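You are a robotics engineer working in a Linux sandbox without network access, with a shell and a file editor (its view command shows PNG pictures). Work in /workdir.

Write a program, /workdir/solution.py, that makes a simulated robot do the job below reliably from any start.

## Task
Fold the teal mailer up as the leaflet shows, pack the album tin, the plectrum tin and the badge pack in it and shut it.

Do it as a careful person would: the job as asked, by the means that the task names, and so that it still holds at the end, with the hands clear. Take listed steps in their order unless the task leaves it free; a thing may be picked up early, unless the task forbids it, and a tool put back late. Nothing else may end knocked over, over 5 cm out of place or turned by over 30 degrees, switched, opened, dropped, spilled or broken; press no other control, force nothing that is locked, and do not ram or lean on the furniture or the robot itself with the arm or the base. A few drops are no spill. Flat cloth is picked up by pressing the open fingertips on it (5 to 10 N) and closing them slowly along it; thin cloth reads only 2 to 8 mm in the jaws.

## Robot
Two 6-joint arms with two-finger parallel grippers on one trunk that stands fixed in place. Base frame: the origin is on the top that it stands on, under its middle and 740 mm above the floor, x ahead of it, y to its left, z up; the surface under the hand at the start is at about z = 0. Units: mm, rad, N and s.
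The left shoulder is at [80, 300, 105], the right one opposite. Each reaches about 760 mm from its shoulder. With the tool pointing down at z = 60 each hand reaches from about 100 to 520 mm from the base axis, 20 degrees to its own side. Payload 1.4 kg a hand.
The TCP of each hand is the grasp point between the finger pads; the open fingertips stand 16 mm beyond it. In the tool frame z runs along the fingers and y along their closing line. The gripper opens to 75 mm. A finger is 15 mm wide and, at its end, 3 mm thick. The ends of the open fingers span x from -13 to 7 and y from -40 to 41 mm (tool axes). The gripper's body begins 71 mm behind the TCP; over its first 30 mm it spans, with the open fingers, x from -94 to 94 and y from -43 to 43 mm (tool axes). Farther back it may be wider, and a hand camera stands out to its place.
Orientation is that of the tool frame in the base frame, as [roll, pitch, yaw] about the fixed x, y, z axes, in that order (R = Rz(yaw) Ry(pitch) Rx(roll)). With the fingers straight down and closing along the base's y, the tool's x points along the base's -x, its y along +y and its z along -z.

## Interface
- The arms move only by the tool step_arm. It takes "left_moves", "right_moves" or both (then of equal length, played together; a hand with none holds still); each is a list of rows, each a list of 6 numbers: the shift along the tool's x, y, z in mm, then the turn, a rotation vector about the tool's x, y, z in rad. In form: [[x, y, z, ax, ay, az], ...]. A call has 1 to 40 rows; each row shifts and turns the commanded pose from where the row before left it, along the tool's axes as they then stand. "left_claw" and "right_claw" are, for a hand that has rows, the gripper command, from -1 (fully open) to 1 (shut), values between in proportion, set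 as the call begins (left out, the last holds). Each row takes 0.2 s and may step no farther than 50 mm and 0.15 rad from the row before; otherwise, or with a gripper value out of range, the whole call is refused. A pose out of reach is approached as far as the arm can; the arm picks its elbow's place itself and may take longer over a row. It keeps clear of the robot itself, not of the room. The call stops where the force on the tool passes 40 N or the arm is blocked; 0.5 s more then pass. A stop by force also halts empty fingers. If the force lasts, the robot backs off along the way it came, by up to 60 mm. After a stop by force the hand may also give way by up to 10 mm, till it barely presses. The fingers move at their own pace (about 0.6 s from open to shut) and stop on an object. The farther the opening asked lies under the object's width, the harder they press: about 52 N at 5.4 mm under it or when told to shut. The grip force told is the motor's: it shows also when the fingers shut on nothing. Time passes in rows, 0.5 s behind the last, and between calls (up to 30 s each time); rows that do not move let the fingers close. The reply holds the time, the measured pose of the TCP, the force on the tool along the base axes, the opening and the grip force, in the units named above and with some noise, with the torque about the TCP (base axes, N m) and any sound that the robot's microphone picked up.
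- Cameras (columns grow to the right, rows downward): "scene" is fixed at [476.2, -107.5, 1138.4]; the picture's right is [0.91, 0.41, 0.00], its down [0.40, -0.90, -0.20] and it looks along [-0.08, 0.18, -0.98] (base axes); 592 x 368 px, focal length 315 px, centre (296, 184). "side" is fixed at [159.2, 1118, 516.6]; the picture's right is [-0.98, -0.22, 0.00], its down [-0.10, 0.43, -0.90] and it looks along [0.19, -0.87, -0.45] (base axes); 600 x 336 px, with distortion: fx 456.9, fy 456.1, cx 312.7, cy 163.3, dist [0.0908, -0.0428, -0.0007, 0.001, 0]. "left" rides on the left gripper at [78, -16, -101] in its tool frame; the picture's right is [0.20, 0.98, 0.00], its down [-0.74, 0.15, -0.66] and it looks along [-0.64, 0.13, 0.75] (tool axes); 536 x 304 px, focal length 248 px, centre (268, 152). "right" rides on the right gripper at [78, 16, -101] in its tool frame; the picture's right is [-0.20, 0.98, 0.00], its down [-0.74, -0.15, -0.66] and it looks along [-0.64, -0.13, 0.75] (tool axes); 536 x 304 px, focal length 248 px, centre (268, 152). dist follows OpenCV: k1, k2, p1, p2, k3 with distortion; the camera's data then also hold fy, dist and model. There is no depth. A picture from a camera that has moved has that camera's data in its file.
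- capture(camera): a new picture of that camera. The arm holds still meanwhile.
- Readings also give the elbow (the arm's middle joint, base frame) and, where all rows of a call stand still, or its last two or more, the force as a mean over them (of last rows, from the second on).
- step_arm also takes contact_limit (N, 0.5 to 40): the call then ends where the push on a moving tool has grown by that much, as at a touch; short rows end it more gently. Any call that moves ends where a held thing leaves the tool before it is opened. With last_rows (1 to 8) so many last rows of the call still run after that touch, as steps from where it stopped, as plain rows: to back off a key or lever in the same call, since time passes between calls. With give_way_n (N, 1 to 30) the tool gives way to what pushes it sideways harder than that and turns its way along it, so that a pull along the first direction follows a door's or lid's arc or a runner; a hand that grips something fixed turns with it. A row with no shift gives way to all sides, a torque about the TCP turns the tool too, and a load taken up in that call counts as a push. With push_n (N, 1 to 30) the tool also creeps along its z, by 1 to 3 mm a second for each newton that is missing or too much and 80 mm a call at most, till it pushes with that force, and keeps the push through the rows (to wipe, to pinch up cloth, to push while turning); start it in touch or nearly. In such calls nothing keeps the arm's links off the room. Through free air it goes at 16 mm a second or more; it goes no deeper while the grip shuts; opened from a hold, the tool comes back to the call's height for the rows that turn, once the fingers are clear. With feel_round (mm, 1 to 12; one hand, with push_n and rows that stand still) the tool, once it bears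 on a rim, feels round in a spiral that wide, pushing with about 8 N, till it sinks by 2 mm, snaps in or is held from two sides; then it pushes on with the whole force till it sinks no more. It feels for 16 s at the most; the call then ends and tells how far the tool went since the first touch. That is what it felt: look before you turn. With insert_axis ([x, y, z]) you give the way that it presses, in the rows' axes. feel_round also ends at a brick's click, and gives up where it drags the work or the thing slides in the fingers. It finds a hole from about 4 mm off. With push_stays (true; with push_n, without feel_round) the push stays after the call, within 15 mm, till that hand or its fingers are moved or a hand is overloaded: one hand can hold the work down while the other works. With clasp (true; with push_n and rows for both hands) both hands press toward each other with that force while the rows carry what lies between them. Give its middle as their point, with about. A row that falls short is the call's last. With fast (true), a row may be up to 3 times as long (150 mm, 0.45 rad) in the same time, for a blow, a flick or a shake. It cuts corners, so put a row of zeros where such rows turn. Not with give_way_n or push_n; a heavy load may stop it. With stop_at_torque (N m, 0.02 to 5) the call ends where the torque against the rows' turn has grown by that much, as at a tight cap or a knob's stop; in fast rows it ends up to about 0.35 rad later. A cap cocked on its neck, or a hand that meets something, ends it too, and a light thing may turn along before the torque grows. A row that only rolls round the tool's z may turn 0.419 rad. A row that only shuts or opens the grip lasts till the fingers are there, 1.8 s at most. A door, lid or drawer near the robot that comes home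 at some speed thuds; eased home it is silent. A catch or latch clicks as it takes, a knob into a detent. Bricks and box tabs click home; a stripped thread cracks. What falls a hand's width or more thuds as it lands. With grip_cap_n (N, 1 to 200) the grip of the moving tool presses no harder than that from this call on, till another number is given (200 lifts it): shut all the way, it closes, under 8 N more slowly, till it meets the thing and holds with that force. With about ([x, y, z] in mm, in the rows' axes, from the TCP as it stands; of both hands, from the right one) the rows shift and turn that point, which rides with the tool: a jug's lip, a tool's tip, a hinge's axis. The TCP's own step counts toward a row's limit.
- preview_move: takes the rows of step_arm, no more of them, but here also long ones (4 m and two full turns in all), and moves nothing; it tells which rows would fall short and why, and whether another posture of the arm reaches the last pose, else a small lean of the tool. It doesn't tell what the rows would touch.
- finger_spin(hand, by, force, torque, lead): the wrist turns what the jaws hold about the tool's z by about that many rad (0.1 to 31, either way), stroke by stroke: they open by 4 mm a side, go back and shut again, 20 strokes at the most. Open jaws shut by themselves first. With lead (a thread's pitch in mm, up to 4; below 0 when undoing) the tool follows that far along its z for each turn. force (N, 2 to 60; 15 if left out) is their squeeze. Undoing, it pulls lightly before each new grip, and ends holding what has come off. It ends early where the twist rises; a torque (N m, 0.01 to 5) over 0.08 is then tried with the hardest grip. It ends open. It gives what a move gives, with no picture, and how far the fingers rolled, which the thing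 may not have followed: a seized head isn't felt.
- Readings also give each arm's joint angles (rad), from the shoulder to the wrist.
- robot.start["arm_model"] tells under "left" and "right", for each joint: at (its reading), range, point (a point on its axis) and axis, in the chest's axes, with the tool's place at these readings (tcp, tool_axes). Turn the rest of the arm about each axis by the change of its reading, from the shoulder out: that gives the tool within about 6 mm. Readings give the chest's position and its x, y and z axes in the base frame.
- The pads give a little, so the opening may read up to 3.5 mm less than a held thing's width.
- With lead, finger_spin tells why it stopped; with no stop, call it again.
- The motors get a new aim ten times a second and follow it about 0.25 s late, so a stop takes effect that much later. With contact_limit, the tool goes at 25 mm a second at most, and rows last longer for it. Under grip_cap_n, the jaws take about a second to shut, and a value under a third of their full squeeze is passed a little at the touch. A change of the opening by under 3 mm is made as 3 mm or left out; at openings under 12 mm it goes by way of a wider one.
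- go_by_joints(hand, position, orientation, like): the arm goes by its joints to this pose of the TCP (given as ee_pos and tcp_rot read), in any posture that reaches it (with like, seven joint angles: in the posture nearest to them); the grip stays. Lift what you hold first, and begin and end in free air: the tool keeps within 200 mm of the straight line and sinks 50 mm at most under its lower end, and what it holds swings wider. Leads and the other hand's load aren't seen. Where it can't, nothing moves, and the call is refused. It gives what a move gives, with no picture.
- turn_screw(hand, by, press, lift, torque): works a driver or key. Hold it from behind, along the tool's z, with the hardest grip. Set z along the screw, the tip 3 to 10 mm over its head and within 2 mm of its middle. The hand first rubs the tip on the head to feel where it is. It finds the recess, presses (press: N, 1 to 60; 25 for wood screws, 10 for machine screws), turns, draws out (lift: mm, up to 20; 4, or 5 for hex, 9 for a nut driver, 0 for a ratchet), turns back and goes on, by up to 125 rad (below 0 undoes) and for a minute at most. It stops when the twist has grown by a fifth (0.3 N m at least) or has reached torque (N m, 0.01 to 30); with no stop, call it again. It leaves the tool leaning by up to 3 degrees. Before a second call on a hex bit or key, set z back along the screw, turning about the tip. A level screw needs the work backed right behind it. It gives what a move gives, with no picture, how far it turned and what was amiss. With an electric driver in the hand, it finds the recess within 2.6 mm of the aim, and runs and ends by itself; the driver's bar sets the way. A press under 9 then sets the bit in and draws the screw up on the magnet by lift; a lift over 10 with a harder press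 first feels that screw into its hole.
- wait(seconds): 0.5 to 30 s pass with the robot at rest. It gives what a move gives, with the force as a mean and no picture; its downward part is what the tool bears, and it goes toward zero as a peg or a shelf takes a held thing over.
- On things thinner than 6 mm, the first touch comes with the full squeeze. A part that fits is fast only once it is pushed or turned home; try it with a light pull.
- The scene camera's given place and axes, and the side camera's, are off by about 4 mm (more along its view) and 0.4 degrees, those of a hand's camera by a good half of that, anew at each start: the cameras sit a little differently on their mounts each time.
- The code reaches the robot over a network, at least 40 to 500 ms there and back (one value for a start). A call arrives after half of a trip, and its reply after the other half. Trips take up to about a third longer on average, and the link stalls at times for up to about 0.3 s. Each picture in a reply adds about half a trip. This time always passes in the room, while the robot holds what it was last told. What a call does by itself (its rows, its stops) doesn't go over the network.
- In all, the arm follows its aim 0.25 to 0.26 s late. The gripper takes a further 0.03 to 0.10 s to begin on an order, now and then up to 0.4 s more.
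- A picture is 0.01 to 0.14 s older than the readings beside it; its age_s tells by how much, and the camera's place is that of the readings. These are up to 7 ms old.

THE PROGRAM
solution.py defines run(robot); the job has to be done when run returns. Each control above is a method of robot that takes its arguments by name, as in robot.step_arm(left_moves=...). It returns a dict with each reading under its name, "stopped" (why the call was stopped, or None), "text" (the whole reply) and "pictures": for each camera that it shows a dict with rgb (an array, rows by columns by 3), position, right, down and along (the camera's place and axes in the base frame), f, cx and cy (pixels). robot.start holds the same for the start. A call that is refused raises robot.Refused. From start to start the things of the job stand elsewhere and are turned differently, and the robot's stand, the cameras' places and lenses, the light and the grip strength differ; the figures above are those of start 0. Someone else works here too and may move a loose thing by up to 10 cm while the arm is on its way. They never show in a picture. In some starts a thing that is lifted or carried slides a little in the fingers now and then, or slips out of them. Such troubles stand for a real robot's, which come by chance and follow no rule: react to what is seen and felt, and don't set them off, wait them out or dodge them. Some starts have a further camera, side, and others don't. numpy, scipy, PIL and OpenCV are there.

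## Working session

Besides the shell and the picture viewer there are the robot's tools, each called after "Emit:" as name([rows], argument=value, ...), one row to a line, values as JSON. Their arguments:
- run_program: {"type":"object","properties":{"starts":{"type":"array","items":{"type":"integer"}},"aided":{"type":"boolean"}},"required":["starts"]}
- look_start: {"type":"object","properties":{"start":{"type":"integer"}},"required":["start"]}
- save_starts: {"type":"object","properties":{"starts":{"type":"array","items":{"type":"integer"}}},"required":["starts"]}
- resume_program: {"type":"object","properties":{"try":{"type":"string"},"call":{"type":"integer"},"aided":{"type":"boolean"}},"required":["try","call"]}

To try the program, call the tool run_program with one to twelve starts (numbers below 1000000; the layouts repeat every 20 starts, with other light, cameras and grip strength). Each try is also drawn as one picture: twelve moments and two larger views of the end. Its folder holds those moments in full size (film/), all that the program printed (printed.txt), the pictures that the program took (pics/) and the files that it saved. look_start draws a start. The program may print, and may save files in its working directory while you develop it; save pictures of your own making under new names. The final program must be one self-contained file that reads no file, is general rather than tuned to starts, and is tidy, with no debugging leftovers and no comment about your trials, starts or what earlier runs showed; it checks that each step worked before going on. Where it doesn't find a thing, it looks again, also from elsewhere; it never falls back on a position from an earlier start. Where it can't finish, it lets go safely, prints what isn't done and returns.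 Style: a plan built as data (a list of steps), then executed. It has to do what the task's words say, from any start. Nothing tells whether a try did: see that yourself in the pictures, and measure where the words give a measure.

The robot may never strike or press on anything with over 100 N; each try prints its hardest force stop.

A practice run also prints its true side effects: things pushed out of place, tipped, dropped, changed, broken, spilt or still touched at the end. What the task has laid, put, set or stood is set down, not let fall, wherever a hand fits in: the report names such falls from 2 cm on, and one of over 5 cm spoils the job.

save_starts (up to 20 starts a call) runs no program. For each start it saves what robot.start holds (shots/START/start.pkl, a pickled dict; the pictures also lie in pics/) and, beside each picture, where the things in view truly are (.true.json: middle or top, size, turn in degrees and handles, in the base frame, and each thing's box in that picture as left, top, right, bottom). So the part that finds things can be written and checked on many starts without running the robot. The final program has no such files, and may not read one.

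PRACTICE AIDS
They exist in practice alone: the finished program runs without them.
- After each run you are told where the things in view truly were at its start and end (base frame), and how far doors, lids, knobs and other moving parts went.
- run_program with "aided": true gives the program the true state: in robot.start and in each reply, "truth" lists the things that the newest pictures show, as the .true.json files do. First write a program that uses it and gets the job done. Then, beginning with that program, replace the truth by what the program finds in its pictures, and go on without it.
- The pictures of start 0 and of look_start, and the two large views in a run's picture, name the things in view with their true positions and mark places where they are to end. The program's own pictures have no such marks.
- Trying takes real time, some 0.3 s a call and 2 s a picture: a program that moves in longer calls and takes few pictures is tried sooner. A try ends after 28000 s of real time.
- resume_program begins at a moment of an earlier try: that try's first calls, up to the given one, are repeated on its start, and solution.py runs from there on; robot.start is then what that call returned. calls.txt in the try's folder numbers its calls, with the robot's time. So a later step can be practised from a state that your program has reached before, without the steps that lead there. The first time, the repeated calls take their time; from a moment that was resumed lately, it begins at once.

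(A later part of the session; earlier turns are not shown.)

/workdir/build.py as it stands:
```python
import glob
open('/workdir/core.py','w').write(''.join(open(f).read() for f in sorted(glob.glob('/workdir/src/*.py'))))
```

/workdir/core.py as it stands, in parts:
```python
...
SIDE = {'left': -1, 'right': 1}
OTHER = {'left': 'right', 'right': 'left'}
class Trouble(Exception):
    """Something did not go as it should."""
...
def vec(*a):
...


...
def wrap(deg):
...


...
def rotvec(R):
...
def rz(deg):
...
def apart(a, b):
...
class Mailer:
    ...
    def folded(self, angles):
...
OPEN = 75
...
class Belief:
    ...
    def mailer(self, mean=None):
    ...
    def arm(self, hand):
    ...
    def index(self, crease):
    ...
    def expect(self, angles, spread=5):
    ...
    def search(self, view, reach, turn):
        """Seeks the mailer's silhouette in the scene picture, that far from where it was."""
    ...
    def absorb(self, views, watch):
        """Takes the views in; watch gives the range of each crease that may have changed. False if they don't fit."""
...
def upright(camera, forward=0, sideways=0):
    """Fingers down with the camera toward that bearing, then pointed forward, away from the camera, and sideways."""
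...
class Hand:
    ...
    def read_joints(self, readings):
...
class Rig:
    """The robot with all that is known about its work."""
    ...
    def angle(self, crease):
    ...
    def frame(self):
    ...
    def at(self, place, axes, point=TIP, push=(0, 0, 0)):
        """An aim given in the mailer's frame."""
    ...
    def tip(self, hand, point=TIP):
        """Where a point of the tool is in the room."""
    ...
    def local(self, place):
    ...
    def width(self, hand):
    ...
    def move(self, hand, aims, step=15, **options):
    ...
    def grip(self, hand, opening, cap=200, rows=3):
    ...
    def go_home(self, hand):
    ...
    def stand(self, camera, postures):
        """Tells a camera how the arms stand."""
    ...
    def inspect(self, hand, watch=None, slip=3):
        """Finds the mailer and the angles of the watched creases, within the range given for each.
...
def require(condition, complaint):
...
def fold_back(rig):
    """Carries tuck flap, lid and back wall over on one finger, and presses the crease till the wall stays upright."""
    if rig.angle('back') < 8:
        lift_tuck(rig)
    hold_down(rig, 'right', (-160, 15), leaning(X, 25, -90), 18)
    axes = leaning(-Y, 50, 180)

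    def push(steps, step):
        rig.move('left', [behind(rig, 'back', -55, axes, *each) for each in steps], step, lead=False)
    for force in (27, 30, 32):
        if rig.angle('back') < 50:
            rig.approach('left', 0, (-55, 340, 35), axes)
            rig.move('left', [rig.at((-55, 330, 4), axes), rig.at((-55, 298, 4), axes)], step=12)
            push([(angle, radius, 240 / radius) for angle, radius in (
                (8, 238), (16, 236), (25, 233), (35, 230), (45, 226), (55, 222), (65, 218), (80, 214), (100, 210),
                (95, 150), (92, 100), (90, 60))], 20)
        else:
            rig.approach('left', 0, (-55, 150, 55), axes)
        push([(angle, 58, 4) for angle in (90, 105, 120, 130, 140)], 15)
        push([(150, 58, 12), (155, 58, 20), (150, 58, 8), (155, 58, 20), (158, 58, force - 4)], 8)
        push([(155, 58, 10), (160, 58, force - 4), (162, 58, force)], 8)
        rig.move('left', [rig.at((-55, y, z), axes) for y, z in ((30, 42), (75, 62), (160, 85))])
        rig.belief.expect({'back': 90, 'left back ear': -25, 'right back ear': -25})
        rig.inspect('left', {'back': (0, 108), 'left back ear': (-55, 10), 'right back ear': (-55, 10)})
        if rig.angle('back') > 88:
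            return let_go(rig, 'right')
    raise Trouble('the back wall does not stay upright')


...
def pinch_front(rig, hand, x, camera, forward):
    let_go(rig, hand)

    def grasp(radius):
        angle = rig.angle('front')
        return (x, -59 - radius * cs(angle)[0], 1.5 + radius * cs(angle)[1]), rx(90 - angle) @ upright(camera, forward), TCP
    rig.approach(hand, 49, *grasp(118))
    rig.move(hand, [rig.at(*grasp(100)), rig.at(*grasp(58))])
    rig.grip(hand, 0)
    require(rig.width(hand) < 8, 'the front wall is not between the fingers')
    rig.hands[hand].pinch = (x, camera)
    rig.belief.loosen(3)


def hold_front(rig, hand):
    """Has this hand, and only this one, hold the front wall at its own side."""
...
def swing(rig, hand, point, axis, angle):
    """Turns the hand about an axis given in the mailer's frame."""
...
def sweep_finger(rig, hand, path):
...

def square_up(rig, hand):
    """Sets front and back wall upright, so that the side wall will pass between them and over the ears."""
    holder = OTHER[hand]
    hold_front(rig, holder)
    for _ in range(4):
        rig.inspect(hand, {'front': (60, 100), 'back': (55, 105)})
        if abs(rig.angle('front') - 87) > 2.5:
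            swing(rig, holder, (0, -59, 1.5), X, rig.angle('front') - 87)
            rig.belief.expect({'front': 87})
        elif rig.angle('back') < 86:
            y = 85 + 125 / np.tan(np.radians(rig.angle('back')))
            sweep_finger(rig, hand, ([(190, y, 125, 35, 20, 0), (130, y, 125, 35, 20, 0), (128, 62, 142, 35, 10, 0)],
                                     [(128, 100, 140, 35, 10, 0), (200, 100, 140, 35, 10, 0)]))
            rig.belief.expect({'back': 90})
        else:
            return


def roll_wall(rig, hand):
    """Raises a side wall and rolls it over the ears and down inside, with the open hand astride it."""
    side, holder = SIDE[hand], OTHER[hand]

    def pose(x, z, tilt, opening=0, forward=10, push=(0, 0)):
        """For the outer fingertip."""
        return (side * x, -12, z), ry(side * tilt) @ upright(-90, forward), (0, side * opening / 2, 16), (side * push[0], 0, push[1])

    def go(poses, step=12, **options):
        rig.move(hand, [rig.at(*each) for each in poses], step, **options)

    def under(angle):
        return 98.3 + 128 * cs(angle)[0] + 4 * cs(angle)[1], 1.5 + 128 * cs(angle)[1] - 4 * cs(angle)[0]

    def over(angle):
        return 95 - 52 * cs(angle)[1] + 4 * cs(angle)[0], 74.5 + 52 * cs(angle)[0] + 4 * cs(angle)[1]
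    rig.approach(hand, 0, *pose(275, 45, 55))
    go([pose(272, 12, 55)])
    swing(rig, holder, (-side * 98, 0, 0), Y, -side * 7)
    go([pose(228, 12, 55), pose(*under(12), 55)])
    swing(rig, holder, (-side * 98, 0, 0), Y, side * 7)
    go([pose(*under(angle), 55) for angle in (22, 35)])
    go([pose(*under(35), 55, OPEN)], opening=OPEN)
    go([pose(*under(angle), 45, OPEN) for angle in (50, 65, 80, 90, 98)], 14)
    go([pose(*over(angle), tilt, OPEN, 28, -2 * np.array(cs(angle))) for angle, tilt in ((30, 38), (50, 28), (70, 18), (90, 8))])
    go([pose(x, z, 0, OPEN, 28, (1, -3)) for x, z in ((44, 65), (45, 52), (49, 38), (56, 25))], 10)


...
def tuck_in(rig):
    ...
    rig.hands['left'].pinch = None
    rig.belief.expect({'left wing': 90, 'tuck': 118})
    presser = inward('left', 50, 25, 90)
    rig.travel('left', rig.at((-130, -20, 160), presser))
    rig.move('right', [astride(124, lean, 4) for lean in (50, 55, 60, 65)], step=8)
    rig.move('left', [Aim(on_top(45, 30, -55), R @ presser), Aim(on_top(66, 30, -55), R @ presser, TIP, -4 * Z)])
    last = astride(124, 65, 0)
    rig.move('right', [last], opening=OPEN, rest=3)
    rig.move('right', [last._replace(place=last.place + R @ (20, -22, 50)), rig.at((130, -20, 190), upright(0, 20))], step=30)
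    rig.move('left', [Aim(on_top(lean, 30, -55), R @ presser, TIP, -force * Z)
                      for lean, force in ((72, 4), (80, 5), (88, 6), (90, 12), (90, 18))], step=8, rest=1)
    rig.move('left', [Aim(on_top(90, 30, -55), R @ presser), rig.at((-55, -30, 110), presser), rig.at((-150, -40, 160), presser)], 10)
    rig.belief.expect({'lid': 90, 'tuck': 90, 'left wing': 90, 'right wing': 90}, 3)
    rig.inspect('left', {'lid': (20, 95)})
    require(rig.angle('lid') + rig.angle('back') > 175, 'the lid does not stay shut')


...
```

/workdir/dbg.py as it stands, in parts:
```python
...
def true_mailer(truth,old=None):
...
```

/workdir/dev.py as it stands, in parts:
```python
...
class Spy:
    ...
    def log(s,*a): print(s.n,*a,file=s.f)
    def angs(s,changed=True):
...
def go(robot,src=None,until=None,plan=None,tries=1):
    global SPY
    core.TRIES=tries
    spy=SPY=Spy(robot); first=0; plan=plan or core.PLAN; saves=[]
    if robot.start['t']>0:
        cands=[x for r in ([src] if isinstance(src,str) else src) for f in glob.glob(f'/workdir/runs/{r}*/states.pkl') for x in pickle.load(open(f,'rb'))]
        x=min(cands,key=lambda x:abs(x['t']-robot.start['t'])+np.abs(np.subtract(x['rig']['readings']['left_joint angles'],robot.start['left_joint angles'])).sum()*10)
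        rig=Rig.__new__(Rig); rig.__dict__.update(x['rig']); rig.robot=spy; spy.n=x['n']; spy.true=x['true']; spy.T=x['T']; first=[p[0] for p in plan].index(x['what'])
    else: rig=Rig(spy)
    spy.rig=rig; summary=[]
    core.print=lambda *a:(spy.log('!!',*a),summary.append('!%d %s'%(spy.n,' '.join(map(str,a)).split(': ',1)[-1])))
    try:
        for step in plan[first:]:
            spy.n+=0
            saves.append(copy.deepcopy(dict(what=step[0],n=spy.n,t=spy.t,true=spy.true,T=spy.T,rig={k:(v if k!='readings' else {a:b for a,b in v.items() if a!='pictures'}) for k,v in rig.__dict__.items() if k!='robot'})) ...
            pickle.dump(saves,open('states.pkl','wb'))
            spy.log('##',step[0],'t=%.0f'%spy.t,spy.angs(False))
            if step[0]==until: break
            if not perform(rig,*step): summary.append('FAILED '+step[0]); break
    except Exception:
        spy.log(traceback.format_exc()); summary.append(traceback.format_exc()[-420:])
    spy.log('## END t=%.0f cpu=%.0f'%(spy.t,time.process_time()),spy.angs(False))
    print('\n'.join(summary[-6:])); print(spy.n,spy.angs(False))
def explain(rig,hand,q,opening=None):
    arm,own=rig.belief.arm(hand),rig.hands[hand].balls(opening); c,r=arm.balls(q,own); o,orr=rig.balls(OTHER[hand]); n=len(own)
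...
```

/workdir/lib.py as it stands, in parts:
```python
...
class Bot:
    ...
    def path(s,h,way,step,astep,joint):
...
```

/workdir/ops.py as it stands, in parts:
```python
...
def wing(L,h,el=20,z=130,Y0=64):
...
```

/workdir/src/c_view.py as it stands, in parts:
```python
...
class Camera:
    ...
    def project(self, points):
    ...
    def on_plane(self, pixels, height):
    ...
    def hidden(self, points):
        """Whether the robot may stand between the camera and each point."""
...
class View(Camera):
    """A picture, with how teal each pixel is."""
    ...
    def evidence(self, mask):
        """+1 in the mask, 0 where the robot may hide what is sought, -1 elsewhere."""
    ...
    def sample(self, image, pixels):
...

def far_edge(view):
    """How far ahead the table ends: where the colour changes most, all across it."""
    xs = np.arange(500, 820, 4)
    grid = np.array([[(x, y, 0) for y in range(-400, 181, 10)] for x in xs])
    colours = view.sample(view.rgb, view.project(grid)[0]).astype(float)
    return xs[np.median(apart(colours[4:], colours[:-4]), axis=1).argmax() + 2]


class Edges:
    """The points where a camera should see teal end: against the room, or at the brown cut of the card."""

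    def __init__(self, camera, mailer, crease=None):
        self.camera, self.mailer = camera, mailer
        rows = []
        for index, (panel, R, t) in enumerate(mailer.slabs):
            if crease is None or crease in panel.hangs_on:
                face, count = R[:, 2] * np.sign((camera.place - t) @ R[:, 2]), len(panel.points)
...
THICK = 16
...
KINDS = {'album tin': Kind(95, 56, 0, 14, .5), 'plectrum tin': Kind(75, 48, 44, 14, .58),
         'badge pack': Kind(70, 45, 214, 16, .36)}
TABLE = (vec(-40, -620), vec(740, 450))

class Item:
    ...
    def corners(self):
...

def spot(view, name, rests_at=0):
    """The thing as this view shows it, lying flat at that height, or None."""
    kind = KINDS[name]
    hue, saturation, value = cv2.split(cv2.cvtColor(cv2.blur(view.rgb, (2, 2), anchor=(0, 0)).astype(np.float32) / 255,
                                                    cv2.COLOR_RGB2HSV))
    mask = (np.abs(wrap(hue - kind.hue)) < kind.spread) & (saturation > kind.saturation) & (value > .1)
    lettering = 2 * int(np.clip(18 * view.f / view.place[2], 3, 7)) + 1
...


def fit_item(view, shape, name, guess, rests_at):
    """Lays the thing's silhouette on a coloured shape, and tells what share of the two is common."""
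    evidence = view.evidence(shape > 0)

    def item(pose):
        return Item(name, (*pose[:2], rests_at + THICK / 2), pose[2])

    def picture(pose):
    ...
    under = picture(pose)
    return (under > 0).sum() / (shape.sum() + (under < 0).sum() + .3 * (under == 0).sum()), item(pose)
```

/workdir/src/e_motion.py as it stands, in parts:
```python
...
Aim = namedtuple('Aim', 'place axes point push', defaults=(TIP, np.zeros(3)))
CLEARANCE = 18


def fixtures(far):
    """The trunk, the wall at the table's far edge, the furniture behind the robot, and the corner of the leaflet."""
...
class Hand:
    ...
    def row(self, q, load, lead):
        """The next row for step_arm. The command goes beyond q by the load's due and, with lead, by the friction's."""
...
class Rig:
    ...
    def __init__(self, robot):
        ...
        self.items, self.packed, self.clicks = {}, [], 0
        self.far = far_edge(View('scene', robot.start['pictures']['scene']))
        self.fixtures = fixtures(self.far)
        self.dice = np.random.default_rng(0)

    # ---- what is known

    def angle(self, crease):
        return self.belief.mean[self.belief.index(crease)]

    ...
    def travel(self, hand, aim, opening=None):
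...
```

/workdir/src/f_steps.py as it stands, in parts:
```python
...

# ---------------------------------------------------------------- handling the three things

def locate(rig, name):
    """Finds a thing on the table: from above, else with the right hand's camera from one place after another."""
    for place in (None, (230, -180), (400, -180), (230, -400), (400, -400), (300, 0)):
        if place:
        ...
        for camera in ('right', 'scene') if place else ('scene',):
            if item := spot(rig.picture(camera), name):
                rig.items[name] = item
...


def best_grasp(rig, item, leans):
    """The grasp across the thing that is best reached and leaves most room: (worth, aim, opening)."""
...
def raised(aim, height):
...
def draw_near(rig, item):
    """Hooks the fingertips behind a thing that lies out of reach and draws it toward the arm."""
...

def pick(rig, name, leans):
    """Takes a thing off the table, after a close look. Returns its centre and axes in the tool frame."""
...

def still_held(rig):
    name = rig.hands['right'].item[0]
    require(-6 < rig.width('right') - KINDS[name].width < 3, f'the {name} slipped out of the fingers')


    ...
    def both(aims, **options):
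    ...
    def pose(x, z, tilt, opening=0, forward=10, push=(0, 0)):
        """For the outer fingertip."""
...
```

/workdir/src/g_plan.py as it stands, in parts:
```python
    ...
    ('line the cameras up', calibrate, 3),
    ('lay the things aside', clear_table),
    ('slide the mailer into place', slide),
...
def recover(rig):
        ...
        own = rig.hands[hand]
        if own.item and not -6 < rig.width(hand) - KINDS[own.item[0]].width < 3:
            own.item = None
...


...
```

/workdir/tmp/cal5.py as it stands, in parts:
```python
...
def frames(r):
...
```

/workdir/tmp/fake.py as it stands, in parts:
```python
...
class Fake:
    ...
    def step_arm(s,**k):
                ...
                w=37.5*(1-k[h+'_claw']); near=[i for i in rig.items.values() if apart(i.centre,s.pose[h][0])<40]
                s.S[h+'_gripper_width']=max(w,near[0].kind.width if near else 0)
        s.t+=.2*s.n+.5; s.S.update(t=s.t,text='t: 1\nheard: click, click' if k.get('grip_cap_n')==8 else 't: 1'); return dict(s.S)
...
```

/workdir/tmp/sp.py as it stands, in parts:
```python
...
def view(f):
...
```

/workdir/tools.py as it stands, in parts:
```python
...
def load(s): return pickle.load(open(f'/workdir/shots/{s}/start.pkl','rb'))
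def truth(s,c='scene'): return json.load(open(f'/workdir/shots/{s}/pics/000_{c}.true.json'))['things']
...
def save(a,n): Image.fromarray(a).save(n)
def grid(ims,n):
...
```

```bash
cd /workdir && python - <<'E'
p='src/c_view.py'; s=open(p).read()
s=s.replace("""    evidence = view.evidence(shape > 0)

""","""    evidence = view.evidence(shape > 0)
    evidence[(evidence < 0) & (cv2.dilate(shape, np.ones((3, 3))) > 0)] = -.3

""")
s=s.replace("(shape.sum() + (under < 0).sum() + .3 * (under == 0).sum())","(shape.sum() - under[under < 0].sum() + .3 * (under == 0).sum())")
open(p,'w').write(s)
p='src/f_steps.py'; s=open(p).read()
s=s.replace("""            rig.move('left', [rig.at((-55, 330, 4), axes), rig.at((-55, 298, 4), axes)], step=12)
            push([(angle, radius, 240 / radius) for angle, radius in (
                (8, 238), (16, 236), (25, 233), (35, 230), (45, 226), (55, 222), (65, 218), (80, 214), (100, 210),
                (95, 150), (92, 100), (90, 60))], 20)
""","""            rig.move('left', [rig.at((-55, y, z), axes) for y, z in ((330, 4), (295, 4), (232, 9))], step=12)
            push([(angle, 170 + angle / 8, 1.3) for angle in (8, 16, 25, 35, 45, 55, 65, 80, 100)], 20)
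            push([(angle, radius, 240 / radius) for angle, radius in ((95, 150), (92, 100), (90, 60))], 20)
""")
s=s.replace('''    """Carries tuck flap, lid and back wall over on one finger, and presses the crease till the wall stays upright."""''',
'''    """Carries lid and back wall over on one finger, and presses the crease till the wall stays upright.
    The finger goes in under the lid first and slides outward as it rises, so that only the wall's crease gives."""''')
s=s.replace("{'back': (0, 108), 'left back ear'","{'back': (0, 108), 'lid': (-15, 100), 'left back ear'")
s=s.replace("require(rig.width(hand) < 8, 'the front","require(1 < rig.width(hand) < 8, 'the front")
a=s.index("def square_up("); b=s.index("def roll_wall(")
s=s[:a]+'''def square_up(rig, hand):
    """Sets front and back wall just short of upright: the side wall has to pass over their ears, but between
    the two of them and in front of the wing."""
    holder, best = OTHER[hand], 86.5
    hold_front(rig, holder)
    for _ in range(6):
        rig.inspect(hand, {'front': (60, 100), 'back': (55, 105)})
        if abs(rig.angle('front') - best) > 2.5:
            swing(rig, holder, (0, -59, 1.5), X, rig.angle('front') - best)
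            rig.belief.expect({'front': best})
        elif abs(rig.angle('back') - best) > 2.7:
            nudge_back(rig, hand, best)
        else:
            return


def nudge_back(rig, hand, angle):
    """Tilts the back wall to this angle by pushing on the wing, from behind or from the front."""
    def wing_at(back):
        return rig.belief.mailer().folded({'back': back}).frames[hand + ' wing']
    before, after = (rig.local(R @ (SIDE[hand] * 128, 198, 0) + t) for R, t in map(wing_at, (rig.angle('back'), angle)))
    way, slant = (1, 10) if angle > rig.angle('back') else (-1, 35)
    start, end = before[1] + 26 * way, after[1] + 6 * way
    sweep_finger(rig, hand, ([(190, start, before[2], 35, slant + 10 * (way > 0), 0), (130, start, before[2], 35, slant + 10 * (way > 0), 0),
                              (128, end, after[2], 35, slant, 0)],
                             [(x, end + 28 * way, after[2], 35, slant, 0) for x in (128, 200)]))
    rig.belief.expect({'back': angle})


'''+s[b:]
s=s.replace("""    rig.move('right', [last._replace(place=last.place + R @ (20, -22, 50)), rig.at((130, -20, 190), upright(0, 20))], step=30)
""","""    rig.move('right', [last._replace(place=last.place + R @ (20, -22, 50))], step=30)
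    rig.belief.expect({'lid': 70, 'tuck': 100})
    rig.go_home('right')
""")
open(p,'w').write(s)
E
python build.py; cat > tmp/spall.py <<'E'
import sys; sys.path.insert(0,'/workdir')
from dbg import *
from tools import load,truth
import core
class R: pass
for n in map(int,sys.argv[1:]):
    r=R(); r.start=load(n); rig=Rig(r); T={t['name']:t for t in truth(n)}
    v=rig.stand(View('scene',r.start['pictures']['scene']),{}); o=''
    rig.belief.search(v,260,180); ok=rig.belief.absorb([v],None); m=true_mailer(truth(n)); e=rig.belief.mailer()
    o+='%s far%d d[%.0f,%.0f,%.1f]'%(ok,rig.far,*(e.place-m.place)[:2],wrap(e.yaw-m.yaw))
    for k in KINDS:
        it=spot(v,k); t=T.get(k)
        hid=t and v.hidden(Item(k,t['centre'],t['yaw']).corners()).mean()
        o+=' | '+k[:3]+(' none(hid %s)'%hid if it is None else ' ?%s'%it.centre if t is None else ' %.0f,%.0f,%.0f'%(*(it.centre-t['centre'])[:2],wrap(2*(it.yaw-t['yaw']))/2))
    print(n,o)
E
python tmp/fake.py "" 8 0; grep -E "TIGHT|MARGIN|!!|END" /tmp/dry/log.txt | cut -c1-200 | tail -n 12
```

```text
!168 the front wall is not between the fingers.
FAILED turn the box
168 
!179 the front wall is not between the fingers.
FAILED turn the box
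179 
114    TIGHT left {'other': -63, 'floor': 35} [309. -72.  55.]
145    TIGHT right {'pole': 6, 'other': 30} [167. -92.  55.]
168 !! Trying to turn the box: the front wall is not between the fingers.
168 ## END t=256 cpu=21 
43    MARGIN right 0.03 [2.5 1.2 0.6 0.  1.1 0.7]
125    TIGHT left {'other': -63, 'floor': 35} [317. -72.  55.]
179 !! Trying to turn the box: the front wall is not between the fingers.
179 ## END t=255 cpu=38 
```

Emit:
save_starts(starts=[20,21,22,23,24,25,26,27,28,29,30,31,32,33,34,35,36,37,38,39])

```text
shots/20: start.pkl, pics/000_scene.true.json, pics/000_right.true.json, pics/000_left.true.json, pics/000_side.true.json
shots/21: start.pkl, pics/000_scene.true.json, pics/000_right.true.json, pics/000_left.true.json, pics/000_side.true.json
shots/22: start.pkl, pics/000_scene.true.json, pics/000_right.true.json, pics/000_left.true.json, pics/000_side.true.json
shots/23: start.pkl, pics/000_scene.true.json, pics/000_right.true.json, pics/000_left.true.json, pics/000_side.true.json
shots/24: start.pkl, pics/000_scene.true.json, pics/000_right.true.json, pics/000_left.true.json, pics/000_side.true.json
shots/25: start.pkl, pics/000_scene.true.json, pics/000_right.true.json, pics/000_left.true.json, pics/000_side.true.json
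shots/26: start.pkl, pics/000_scene.true.json, pics/000_right.true.json, pics/000_left.true.json, pics/000_side.true.json
shots/27: start.pkl, pics/000_scene.true.json, pics/000_right.true.json, pics/000_left.true.json, pics/000_side.true.json
shots/28: start.pkl, pics/000_scene.true.json, pics/000_right.true.json, pics/000_left.true.json, pics/000_side.true.json
shots/29: start.pkl, pics/000_scene.true.json, pics/000_right.true.json, pics/000_left.true.json, pics/000_side.true.json
shots/30: start.pkl, pics/000_scene.true.json, pics/000_right.true.json, pics/000_left.true.json, pics/000_side.true.json
shots/31: start.pkl, pics/000_scene.true.json, pics/000_right.true.json, pics/000_left.true.json, pics/000_side.true.json
shots/32: start.pkl, pics/000_scene.true.json, pics/000_right.true.json, pics/000_left.true.json, pics/000_side.true.json
shots/33: start.pkl, pics/000_scene.true.json, pics/000_right.true.json, pics/000_left.true.json, pics/000_side.true.json
shots/34: start.pkl, pics/000_scene.true.json, pics/000_right.true.json, pics/000_left.true.json, pics/000_side.true.json
shots/35: start.pkl, pics/000_scene.true.json, pics/000_right.true.json, pics/000_left.true.json, pics/000_side.true.json
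shots/36: start.pkl, pics/000_scene.true.json, pics/000_right.true.json, pics/000_left.true.json, pics/000_side.true.json
shots/37: start.pkl, pics/000_scene.true.json, pics/000_right.true.json, pics/000_left.true.json, pics/000_side.true.json
shots/38: start.pkl, pics/000_scene.true.json, pics/000_right.true.json, pics/000_left.true.json, pics/000_side.true.json
shots/39: start.pkl, pics/000_scene.true.json, pics/000_right.true.json, pics/000_left.true.json, pics/000_side.true.json
```

```bash
cd /workdir && sed -i 's/max(w,near\[0\].kind.width if near else 0)/max(w,near[0].kind.width if near else 2.3)/' tmp/fake.py && (python tmp/spall.py $(seq 20 39) > tmp/sp.txt 2>&1 &) ; python tmp/fake.py "" 8 0; grep -E "TIGHT|MARGIN|!!|END" /tmp/dry/log.txt | cut -c1-200 | tail -n 14; sleep 20; cat tmp/sp.txt
```

```text
366 

375 
114    TIGHT left {'other': -63, 'floor': 35} [309. -72.  55.]
145    TIGHT right {'pole': 6, 'other': 30} [167. -92.  55.]
199    TIGHT left {'other': 7, 'front': 28} [239.  13. 118.]
215    MARGIN right 0.05 [2.6 1.7 1.3 0.1 0.7 0.3]
252    TIGHT right {'other': 6, 'front': 33} [252. -97. 119.]
289    TIGHT right {'other': -55, 'front': 37} [284. -42. 130.]
366 ## END t=566 cpu=28 
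43    MARGIN right 0.03 [2.5 1.2 0.6 0.  1.1 0.7]
125    TIGHT left {'other': -63, 'floor': 35} [317. -72.  55.]
210    TIGHT left {'other': 7, 'front': 28} [239.  55. 118.]
263    TIGHT right {'other': 6, 'front': 33} [252. -55. 119.]
300    TIGHT right {'other': -54, 'front': 37} [284.  -0. 131.]
375 ## END t=563 cpu=52 
20 True far524 d[5,-1,-0.1] | alb 7,-2,1 | ple 4,-4,-2 | bad 5,-3,-2
21 True far740 d[1,-1,0.2] | alb 3,-2,1 | ple 2,-2,-0 | bad 2,0,-2
22 True far732 d[-6,5,-0.0] | alb -7,5,5 | ple -8,4,9 | bad -8,4,-4
23 True far736 d[2,8,-0.7] | alb none(hid 0.0) | ple 1,5,-1 | bad 1,5,-1
24 True far736 d[-1,8,0.5] | alb 0,8,0 | ple -0,6,-4 | bad -1,10,-4
25 True far748 d[11,-3,0.2] | alb 10,-6,2 | ple none(hid 1.0) | bad 13,-7,-0
26 True far732 d[-3,-6,-0.5] | alb -2,-7,-2 | ple -3,-6,-1 | bad -2,-7,2
27 True far740 d[6,2,-0.3] | alb 5,0,-2 | ple 7,-1,-3 | bad 6,1,-1
28 True far588 d[2,6,-0.1] | alb 3,8,-2 | ple 2,8,-1 | bad 4,6,3
29 True far732 d[-4,6,-0.0] | alb -6,4,-2 | ple -8,8,18 | bad -4,5,2
30 True far732 d[-2,4,-0.4] | alb -2,3,-0 | ple -1,2,2 | bad -2,5,2
31 True far736 d[0,-8,-0.0] | alb 3,-11,2 | ple 2,-9,-1 | bad 2,-7,3
32 True far736 d[-3,1,-0.1] | alb -4,2,2 | ple -3,1,1 | bad -4,2,-2
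33 True far744 d[7,4,-0.1] | alb 7,5,1 | ple 9,3,2 | bad 10,5,-1
34 True far508 d[-6,4,0.6] | alb -5,5,0 | ple -3,6,-0 | bad -5,5,1
35 True far736 d[-4,-10,0.3] | alb -4,-12,-0 | ple -3,-16,0 | bad -3,-12,3
36 True far728 d[-4,0,-0.0] | alb -4,1,-0 | ple -3,-2,-1 | bad -3,-2,-1
37 True far744 d[9,8,-0.4] | alb 8,4,1 | ple 7,6,3 | bad 13,1,9
38 True far748 d[6,-3,-0.0] | alb 7,-4,-3 | ple 9,-3,3 | bad 7,-2,2
39 True far736 d[5,-0,-0.7] | alb 2,-6,7 | ple 3,-0,0 | bad none(hid 0.0)
```

```bash
cd /workdir && python - <<'E'
import sys; sys.path.insert(0,'/workdir')
from dbg import *
from tools import load
ims=[]
for n in (20,34,23,39):
    S=load(n); v=View('scene',S['pictures']['scene']); im=v.rgb.copy()
    for x in (500,820):
        cv2.polylines(im,[v.project(np.array([(x,-400,0),(x,180,0)]))[0].astype(int)],False,(255,0,0),1)
    ims.append(im)
    xs = np.arange(500, 820, 4)
    grid_ = np.array([[(x, y, 0) for y in range(-400, 181, 10)] for x in xs])
    c = v.sample(v.rgb, v.project(grid_)[0]).astype(float)
    if n in (20,34): print(np.median(apart(c[4:], c[:-4]), axis=1).round().astype(int))
save(grid(ims,2),'tmp/v.png')
E
```

```text
[ 6  7  8 15 30 27 28 23 10  9  8  6  5  5  5  5  5  4  5  4  5  4  4  3  4  4  6  6  5  7  5  5  5  4  4  3  3  3  3  2  2  1  2  1  1  1  1  1  1  1  1  1  1  1  1  1
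  1  1  1  1  1  1  1  1  1  1  1  1  1  1  1  1  1  1  1  1]
[7 5 4 5 5 5 5 5 5 5 6 6 5 6 6 5 4 5 4 4 4 4 4 4 5 4 4 4 3 3 3 3 3 4 4 4 3 3 4 3 2 3 2 3 3 2 3 4 3 3 4 4 4 3 3 3 3 3 3 4 3 3 3 3 3 3 3 3 3 3 4 3 4 4 4 3]
```

View /workdir/tmp/v.png

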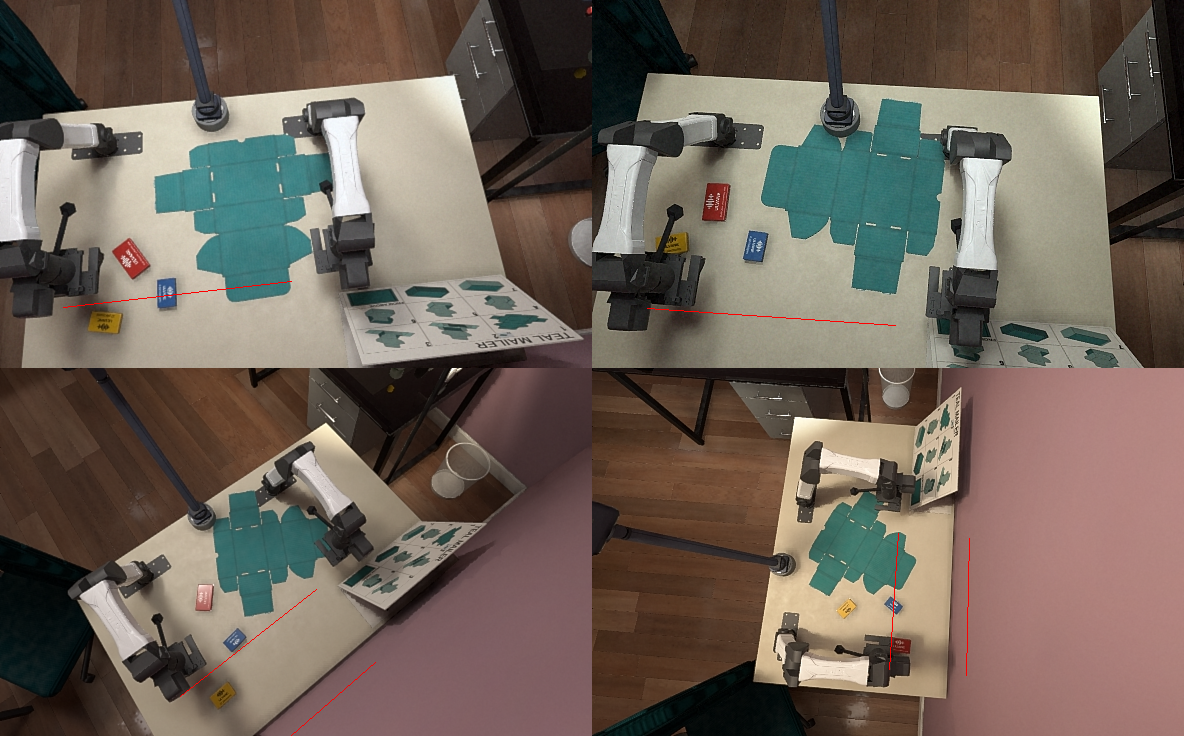

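```bash
cd /workdir && python - <<'E'
p='src/c_view.py'; s=open(p).read()
a=s.index("def far_edge("); b=s.index("class Edges")
s=s[:a]+'''def far_edge(view):
    """How far ahead the table ends: where the colour changes all across it. None if the view does not show that."""
    xs = np.arange(500, 820, 4)
    grid = np.array([[(x, y, 0) for y in range(-440, 181, 10)] for x in xs])
    pixels, depth = view.project(grid)
    shown = (depth > 40) & (pixels > 1).all(2) & (pixels < view.size - 2).all(2)
    shown &= ~view.hidden(grid.reshape(-1, 3)).reshape(shown.shape)
    colours = view.sample(view.rgb, pixels).astype(float)
    change = apart(colours[6:], colours[:-6]) / (apart(colours[:-6], 0) + 20)
    scores = [np.percentile(row[both], 25) if both.sum() > 18 else 0 for row, both in zip(change, shown[6:] & shown[:-6])]
    return np.mean(xs[3:-3][scores > .8 * np.max(scores)]) if np.max(scores) > .14 else None


'''+s[b:]
a=s.index("def spot("); b=s.index("def fit_item(")
s=s[:a]+'''def spot(view, name, rests_at=0, paleness=1):
    """The thing as this view shows it, lying flat at that height, or None. Glare may make it paler."""
    kind = KINDS[name]
    hue, saturation, value = cv2.split(cv2.cvtColor(cv2.blur(view.rgb, (2, 2), anchor=(0, 0)).astype(np.float32) / 255,
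                                                    cv2.COLOR_RGB2HSV))
    mask = (np.abs(wrap(hue - kind.hue)) < kind.spread) & (saturation > kind.saturation / paleness) & (value > .1)
    lettering = 2 * int(np.clip(18 * view.f / view.place[2], 3, 7)) + 1
    mask = cv2.morphologyEx(mask.astype(np.uint8), cv2.MORPH_CLOSE, np.ones((lettering, lettering)))
    found = []
    for blob in cv2.findContours(mask, cv2.RETR_EXTERNAL, cv2.CHAIN_APPROX_SIMPLE)[0]:
        hull = cv2.convexHull(blob)[:, 0]
        flat = view.on_plane(hull + .5, rests_at + THICK * .7)[:, :2].astype(np.float32)
        middle, (along, across), yaw = cv2.minAreaRect(flat)
        if .4 < along * across / (kind.length * kind.width) < 2.2 and ((TABLE[0] < middle) & (middle < TABLE[1])).all():
            shape = cv2.fillConvexPoly(np.zeros_like(mask), hull, 1)
            if mask[shape > 0].mean() > .6:
                found += [fit_item(view, shape, name, vec(*middle, yaw + turn), rests_at) for turn in (0, 90)]
    overlap, item = max(found, key=lambda pair: pair[0], default=(0, None))
    if overlap > (.72 if paleness == 1 else .8):
        return item
    return spot(view, name, rests_at, 1.7) if paleness == 1 else None


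'''+s[b:]
open(p,'w').write(s)
p='src/e_motion.py'; s=open(p).read()
s=s.replace("""        self.far = far_edge(View('scene', robot.start['pictures']['scene']))
        self.fixtures = fixtures(self.far)
        self.dice = np.random.default_rng(0)
""","""        self.far, self.fixtures = None, fixtures(SHORT_TABLE)
        self.dice = np.random.default_rng(0)
        self.bound(self.stand(View('scene', robot.start['pictures']['scene']), {}))
""")
s=s.replace("""    def angle(self, crease):
""","""    def bound(self, view):
        \"\"\"Notes the table's far edge, if the view shows it.\"\"\"
        self.far = far_edge(view)
        self.fixtures = fixtures(self.far or SHORT_TABLE)

    def angle(self, crease):
""")
s=s.replace("CLEARANCE = 18\n","CLEARANCE = 18\nSHORT_TABLE = 586              # no more table than this is counted on before its far edge is seen\n")
open(p,'w').write(s)
p='src/f_steps.py'; s=open(p).read()
s=s.replace("""

# ---------------------------------------------------------------- handling the three things
""",'''

def survey(rig):
    """Looks for the table's far edge, where a wall may begin, unless the scene camera has shown it."""
    for y in (-250, -120):
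        if rig.far is None:
            rig.travel('right', Aim(vec(370, y, 190), upright(180, 5)))
            rig.bound(rig.picture('right'))
    rig.far = rig.far or SHORT_TABLE


# ---------------------------------------------------------------- handling the three things
''')
a=s.index("    for place in (None, (230, -180)"); b=s.index("            if item := spot(rig.picture(camera), name)")
s=s[:a]+"""    for place in (None, (230, -400, 180), (400, -400, 180), (400, -180, 180), (250, -180, 180), (250, -230, -100),
                  (300, 0, 200)):
        if place:
            x, y, bearing = place
            tall = max(abs(rig.angle('back')), abs(rig.angle('front'))) > 20
            rig.travel('right', Aim(vec(x, min(y, -260) if tall else y, 130), upright(bearing, 10)), OPEN)
        for camera in ('right', 'scene') if place else ('scene',):
"""+s[b:]
open(p,'w').write(s)
p='src/g_plan.py'; s=open(p).read()
s=s.replace("""    ('lay the things aside'""","""    ('find the far edge of the table', survey),
    ('lay the things aside'""")
open(p,'w').write(s)
E
python build.py; sed -i "s/'%s far%d d/'%s far%s,%s d/; s/%(ok,rig.far,/%(ok,rig.far and round(rig.far),(lambda x:x and round(x))(far_edge(rig.stand(View('right',r.start['pictures']['right']),{}))),/" tmp/spall.py; (python tmp/spall.py $(seq 0 19) > tmp/sp0.txt 2>&1 &) ; python tmp/spall.py $(seq 20 39) > tmp/sp.txt 2>&1; sleep 5; cat tmp/sp0.txt tmp/sp.txt | sed 's/True //'
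```

```text
0 far752,None d[7,-1,0.1] | alb 8,-2,-1 | ple 6,-3,-3 | bad 8,-1,2
1 far734,None d[-1,4,0.3] | alb 0,3,2 | ple 2,0,-3 | bad 2,1,2
2 far730,None d[2,9,0.2] | alb 1,8,2 | ple 0,9,5 | bad 2,9,-4
3 far738,None d[0,-3,-0.4] | alb -0,-4,-2 | ple 2,-6,-4 | bad 1,-5,4
4 far726,None d[-9,3,0.4] | alb -9,2,-2 | ple -6,5,-1 | bad -7,3,-2
5 far722,None d[-4,-2,0.4] | alb -4,-3,-0 | ple -2,-3,7 | bad -3,-5,1
6 far740,None d[5,-6,-0.2] | alb 8,-7,2 | ple 6,-7,-3 | bad 5,-6,2
7 far736,None d[0,4,0.2] | alb 3,3,-3 | ple 3,6,-0 | bad 3,5,3
8 far582,584 d[-2,9,-0.1] | alb -1,7,1 | ple -4,11,-1 | bad -0,10,2
9 far730,None d[-6,-3,0.6] | alb -3,-5,-1 | ple -3,-6,-1 | bad -6,-5,6
10 far740,None d[-1,-3,-0.3] | alb -374,-257,-37 | ple -1,-7,-2 | bad -0,-5,-1
11 far726,None d[-6,-5,0.2] | alb -5,-6,7 | ple -2,-9,5 | bad -3,-5,4
12 far740,None d[2,-4,-0.1] | alb 1,-7,-3 | ple 3,-8,6 | bad 4,-4,1
13 far738,None d[5,-4,-0.2] | alb 6,-5,1 | ple 7,-7,2 | bad 4,-4,-10
14 far684,None d[-2,-5,0.6] | alb -1,-4,-4 | ple none(hid 0.75) | bad 3,-4,-2
15 far722,None d[-5,9,0.0] | alb -6,10,0 | ple -7,9,-0 | bad -4,8,2
16 far743,None d[4,6,0.3] | alb 7,5,0 | ple 8,4,-1 | bad 6,7,-5
17 far722,None d[-8,-6,-0.2] | alb -7,-7,0 | ple -8,-4,1 | bad -9,-4,3
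18 far740,None d[3,-6,-0.2] | alb 4,-7,-0 | ple 4,-7,3 | bad 6,-4,-0
19 far730,None d[1,-5,-0.1] | alb -0,-5,-3 | ple 1,-5,0 | bad 2,-6,1
20 farNone,None d[5,-1,-0.1] | alb 7,-2,1 | ple 4,-4,-2 | bad 5,-3,-2
21 far738,None d[1,-1,0.2] | alb 3,-2,1 | ple 2,-2,-0 | bad 2,0,-2
22 far724,None d[-6,5,-0.0] | alb -7,5,5 | ple -8,4,9 | bad -8,4,-4
23 far758,None d[2,8,-0.7] | alb 3,4,-1 | ple 1,5,-1 | bad 1,5,-1
24 far734,None d[-1,8,0.5] | alb 0,8,0 | ple -0,6,-4 | bad -1,10,-4
25 far748,None d[11,-3,0.2] | alb 10,-6,2 | ple none(hid 1.0) | bad 13,-7,-0
26 far730,None d[-3,-6,-0.5] | alb -2,-7,-2 | ple -3,-6,-1 | bad -2,-7,2
27 far745,None d[6,2,-0.3] | alb 5,0,-2 | ple 7,-1,-3 | bad 6,1,-1
28 far586,584 d[2,6,-0.1] | alb 3,8,-2 | ple 2,8,-1 | bad 4,6,3
29 far730,None d[-4,6,-0.0] | alb -6,4,-2 | ple -8,8,18 | bad -4,5,2
30 far752,None d[-2,4,-0.4] | alb -2,3,-0 | ple -1,2,2 | bad -2,5,2
31 far744,None d[0,-8,-0.0] | alb 3,-11,2 | ple 2,-9,-1 | bad 2,-7,3
32 far732,None d[-3,1,-0.1] | alb -4,2,2 | ple -3,1,1 | bad -4,2,-2
33 far742,None d[7,4,-0.1] | alb 7,5,1 | ple 9,3,2 | bad 10,5,-1
34 farNone,None d[-6,4,0.6] | alb -5,5,0 | ple -3,6,-0 | bad -5,5,1
35 far736,None d[-4,-10,0.3] | alb -4,-12,-0 | ple -3,-16,0 | bad -3,-12,3
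36 far726,None d[-4,0,-0.0] | alb -4,1,-0 | ple -3,-2,-1 | bad -3,-2,-1
37 far742,None d[9,8,-0.4] | alb 8,4,1 | ple 7,6,3 | bad 13,1,9
38 far746,None d[6,-3,-0.0] | alb 7,-4,-3 | ple 9,-3,3 | bad 7,-2,2
39 far741,None d[5,-0,-0.7] | alb 2,-6,7 | ple 3,-0,0 | bad 4,-3,4
```

```bash
cd /workdir && python - <<'E'
p='src/c_view.py'; s=open(p).read()
s=s.replace("TABLE = (vec(-40, -620), vec(740, 450))","TABLE = (vec(-40, -530), vec(740, 450))")
s=s.replace("(saturation > kind.saturation / paleness) & (value > .1)","(saturation > kind.saturation / paleness)\n    mask &= value > (.1 if paleness == 1 else .4)")
open(p,'w').write(s)
p='src/f_steps.py'; s=open(p).read()
s=s.replace("Aim(vec(370, y, 190), upright(180, 5))","Aim(vec(440, y, 190), upright(180, 40))")
# a missed grasp is tried again at once
a=s.index("def pick("); b=s.index("def still_held(")
s=s[:a]+'''def take_aim(rig, name, leans):
    """Brings the open hand over a thing on the table, and looks at it closely. Returns the grasp and its opening."""
    hand, item = rig.hands['right'], locate(rig, name)
    for _ in range(6):
        worth, aim, _ = best_grasp(rig, item, leans)
        if worth < 2 and apart(item.centre, hand.arm.base) > 400:
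            draw_near(rig, item)
            item = locate(rig, name)
            continue
        rig.travel('right', raised(aim, 70), OPEN)
        view, before = rig.picture('right'), item
        rig.items |= {other: seen for other in KINDS if other not in rig.packed and (seen := spot(view, other))}
        item = rig.items[name] if rig.items[name] is not before else locate(rig, name)
        _, aim, opening = best_grasp(rig, item, leans)
        axes = rig.belief.arm('right').pose(hand.q)[1]
        if apart(rig.tip('right'), aim.place + 70 * Z) < 30 and np.linalg.norm(rotvec(axes.T @ aim.axes)) < .35:
            return aim, opening
    raise Trouble(f'the {name} does not stay put')


def holds(rig, name):
    return -6 < rig.width('right') - KINDS[name].width < 3


def pick(rig, name, leans):
    """Takes a thing off the table. Returns its centre and axes in the tool frame."""
    hand = rig.hands['right']
    for _ in range(3):
        aim, opening = take_aim(rig, name, leans)
        rig.move('right', [raised(aim, 40), aim], opening=opening)
        if rig.tip('right')[2] < aim.place[2] + 6:
            rig.grip('right', 0)
            if holds(rig, name):
                break
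            rig.grip('right', opening)
        rig.move('right', [raised(aim, 70)])
    else:
        raise Trouble(f'the {name} does not get between the fingers')
    item, (p, R) = rig.items.pop(name), rig.belief.arm('right').pose(hand.read_joints(rig.readings))
    centre, axes = (item.centre - p) @ R * (1, 0, 1), R.T @ rz(np.degrees(np.arctan2(aim.axes[1, 0], aim.axes[0, 0])))
    balls = [(*(centre + axes @ (x * (item.kind.length - 16), y * (item.kind.width - 16), 0)), 10)
             for x in np.linspace(-.5, .5, 5) for y in (-.5, 0, .5)]
    hand.item, hand.opening = (name, np.array(balls)), item.kind.width
    rig.move('right', [raised(aim, 50)])
    return centre, axes


'''+s[b:]
s=s.replace("    require(-6 < rig.width('right') - KINDS[name].width < 3, f'the {name} slipped","    require(holds(rig, name), f'the {name} slipped")
open(p,'w').write(s)
p='src/g_plan.py'; s=open(p).read()
s=s.replace("not -6 < rig.width(hand) - KINDS[own.item[0]].width < 3:","not holds(rig, own.item[0]):")
open(p,'w').write(s)
p='dev.py'; s=open(p).read()
s=s.replace("spy.log('##',step[0],'t=%.0f'%spy.t,spy.angs(False))","spy.log('##',step[0],'t=%.0f'%spy.t,spy.angs(False),*(['far',rig.far] if 'aside' in step[0] else []),time.strftime('%H:%M'))")
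s=s.replace("print('\\n'.join(summary[-6:]))","print('\\n'.join(x[:110] if x[0]=='!' else x for x in summary[-4:]))")
open(p,'w').write(s)
E
python build.py; python tmp/spall.py 10 23 39; python tmp/fake.py "slide the mailer into place" 20;  grep -E "TIGHT|MARGIN|!!|END|survey" /tmp/dry/log.txt | cut -c1-200
```

```text
10 True far740,None d[-1,-3,-0.3] | alb none(hid 0.75) | ple -1,-7,-2 | bad -0,-5,-1
23 True far758,None d[2,8,-0.7] | alb 3,4,-1 | ple 1,5,-1 | bad 1,5,-1
39 True far741,None d[5,-0,-0.7] | alb 2,-6,7 | ple 3,-0,0 | bad 4,-3,7

55 
45    MARGIN right 0.03 [2.5 1.2 0.6 0.  1.1 0.7]
55 ## END t=70 cpu=8 
```

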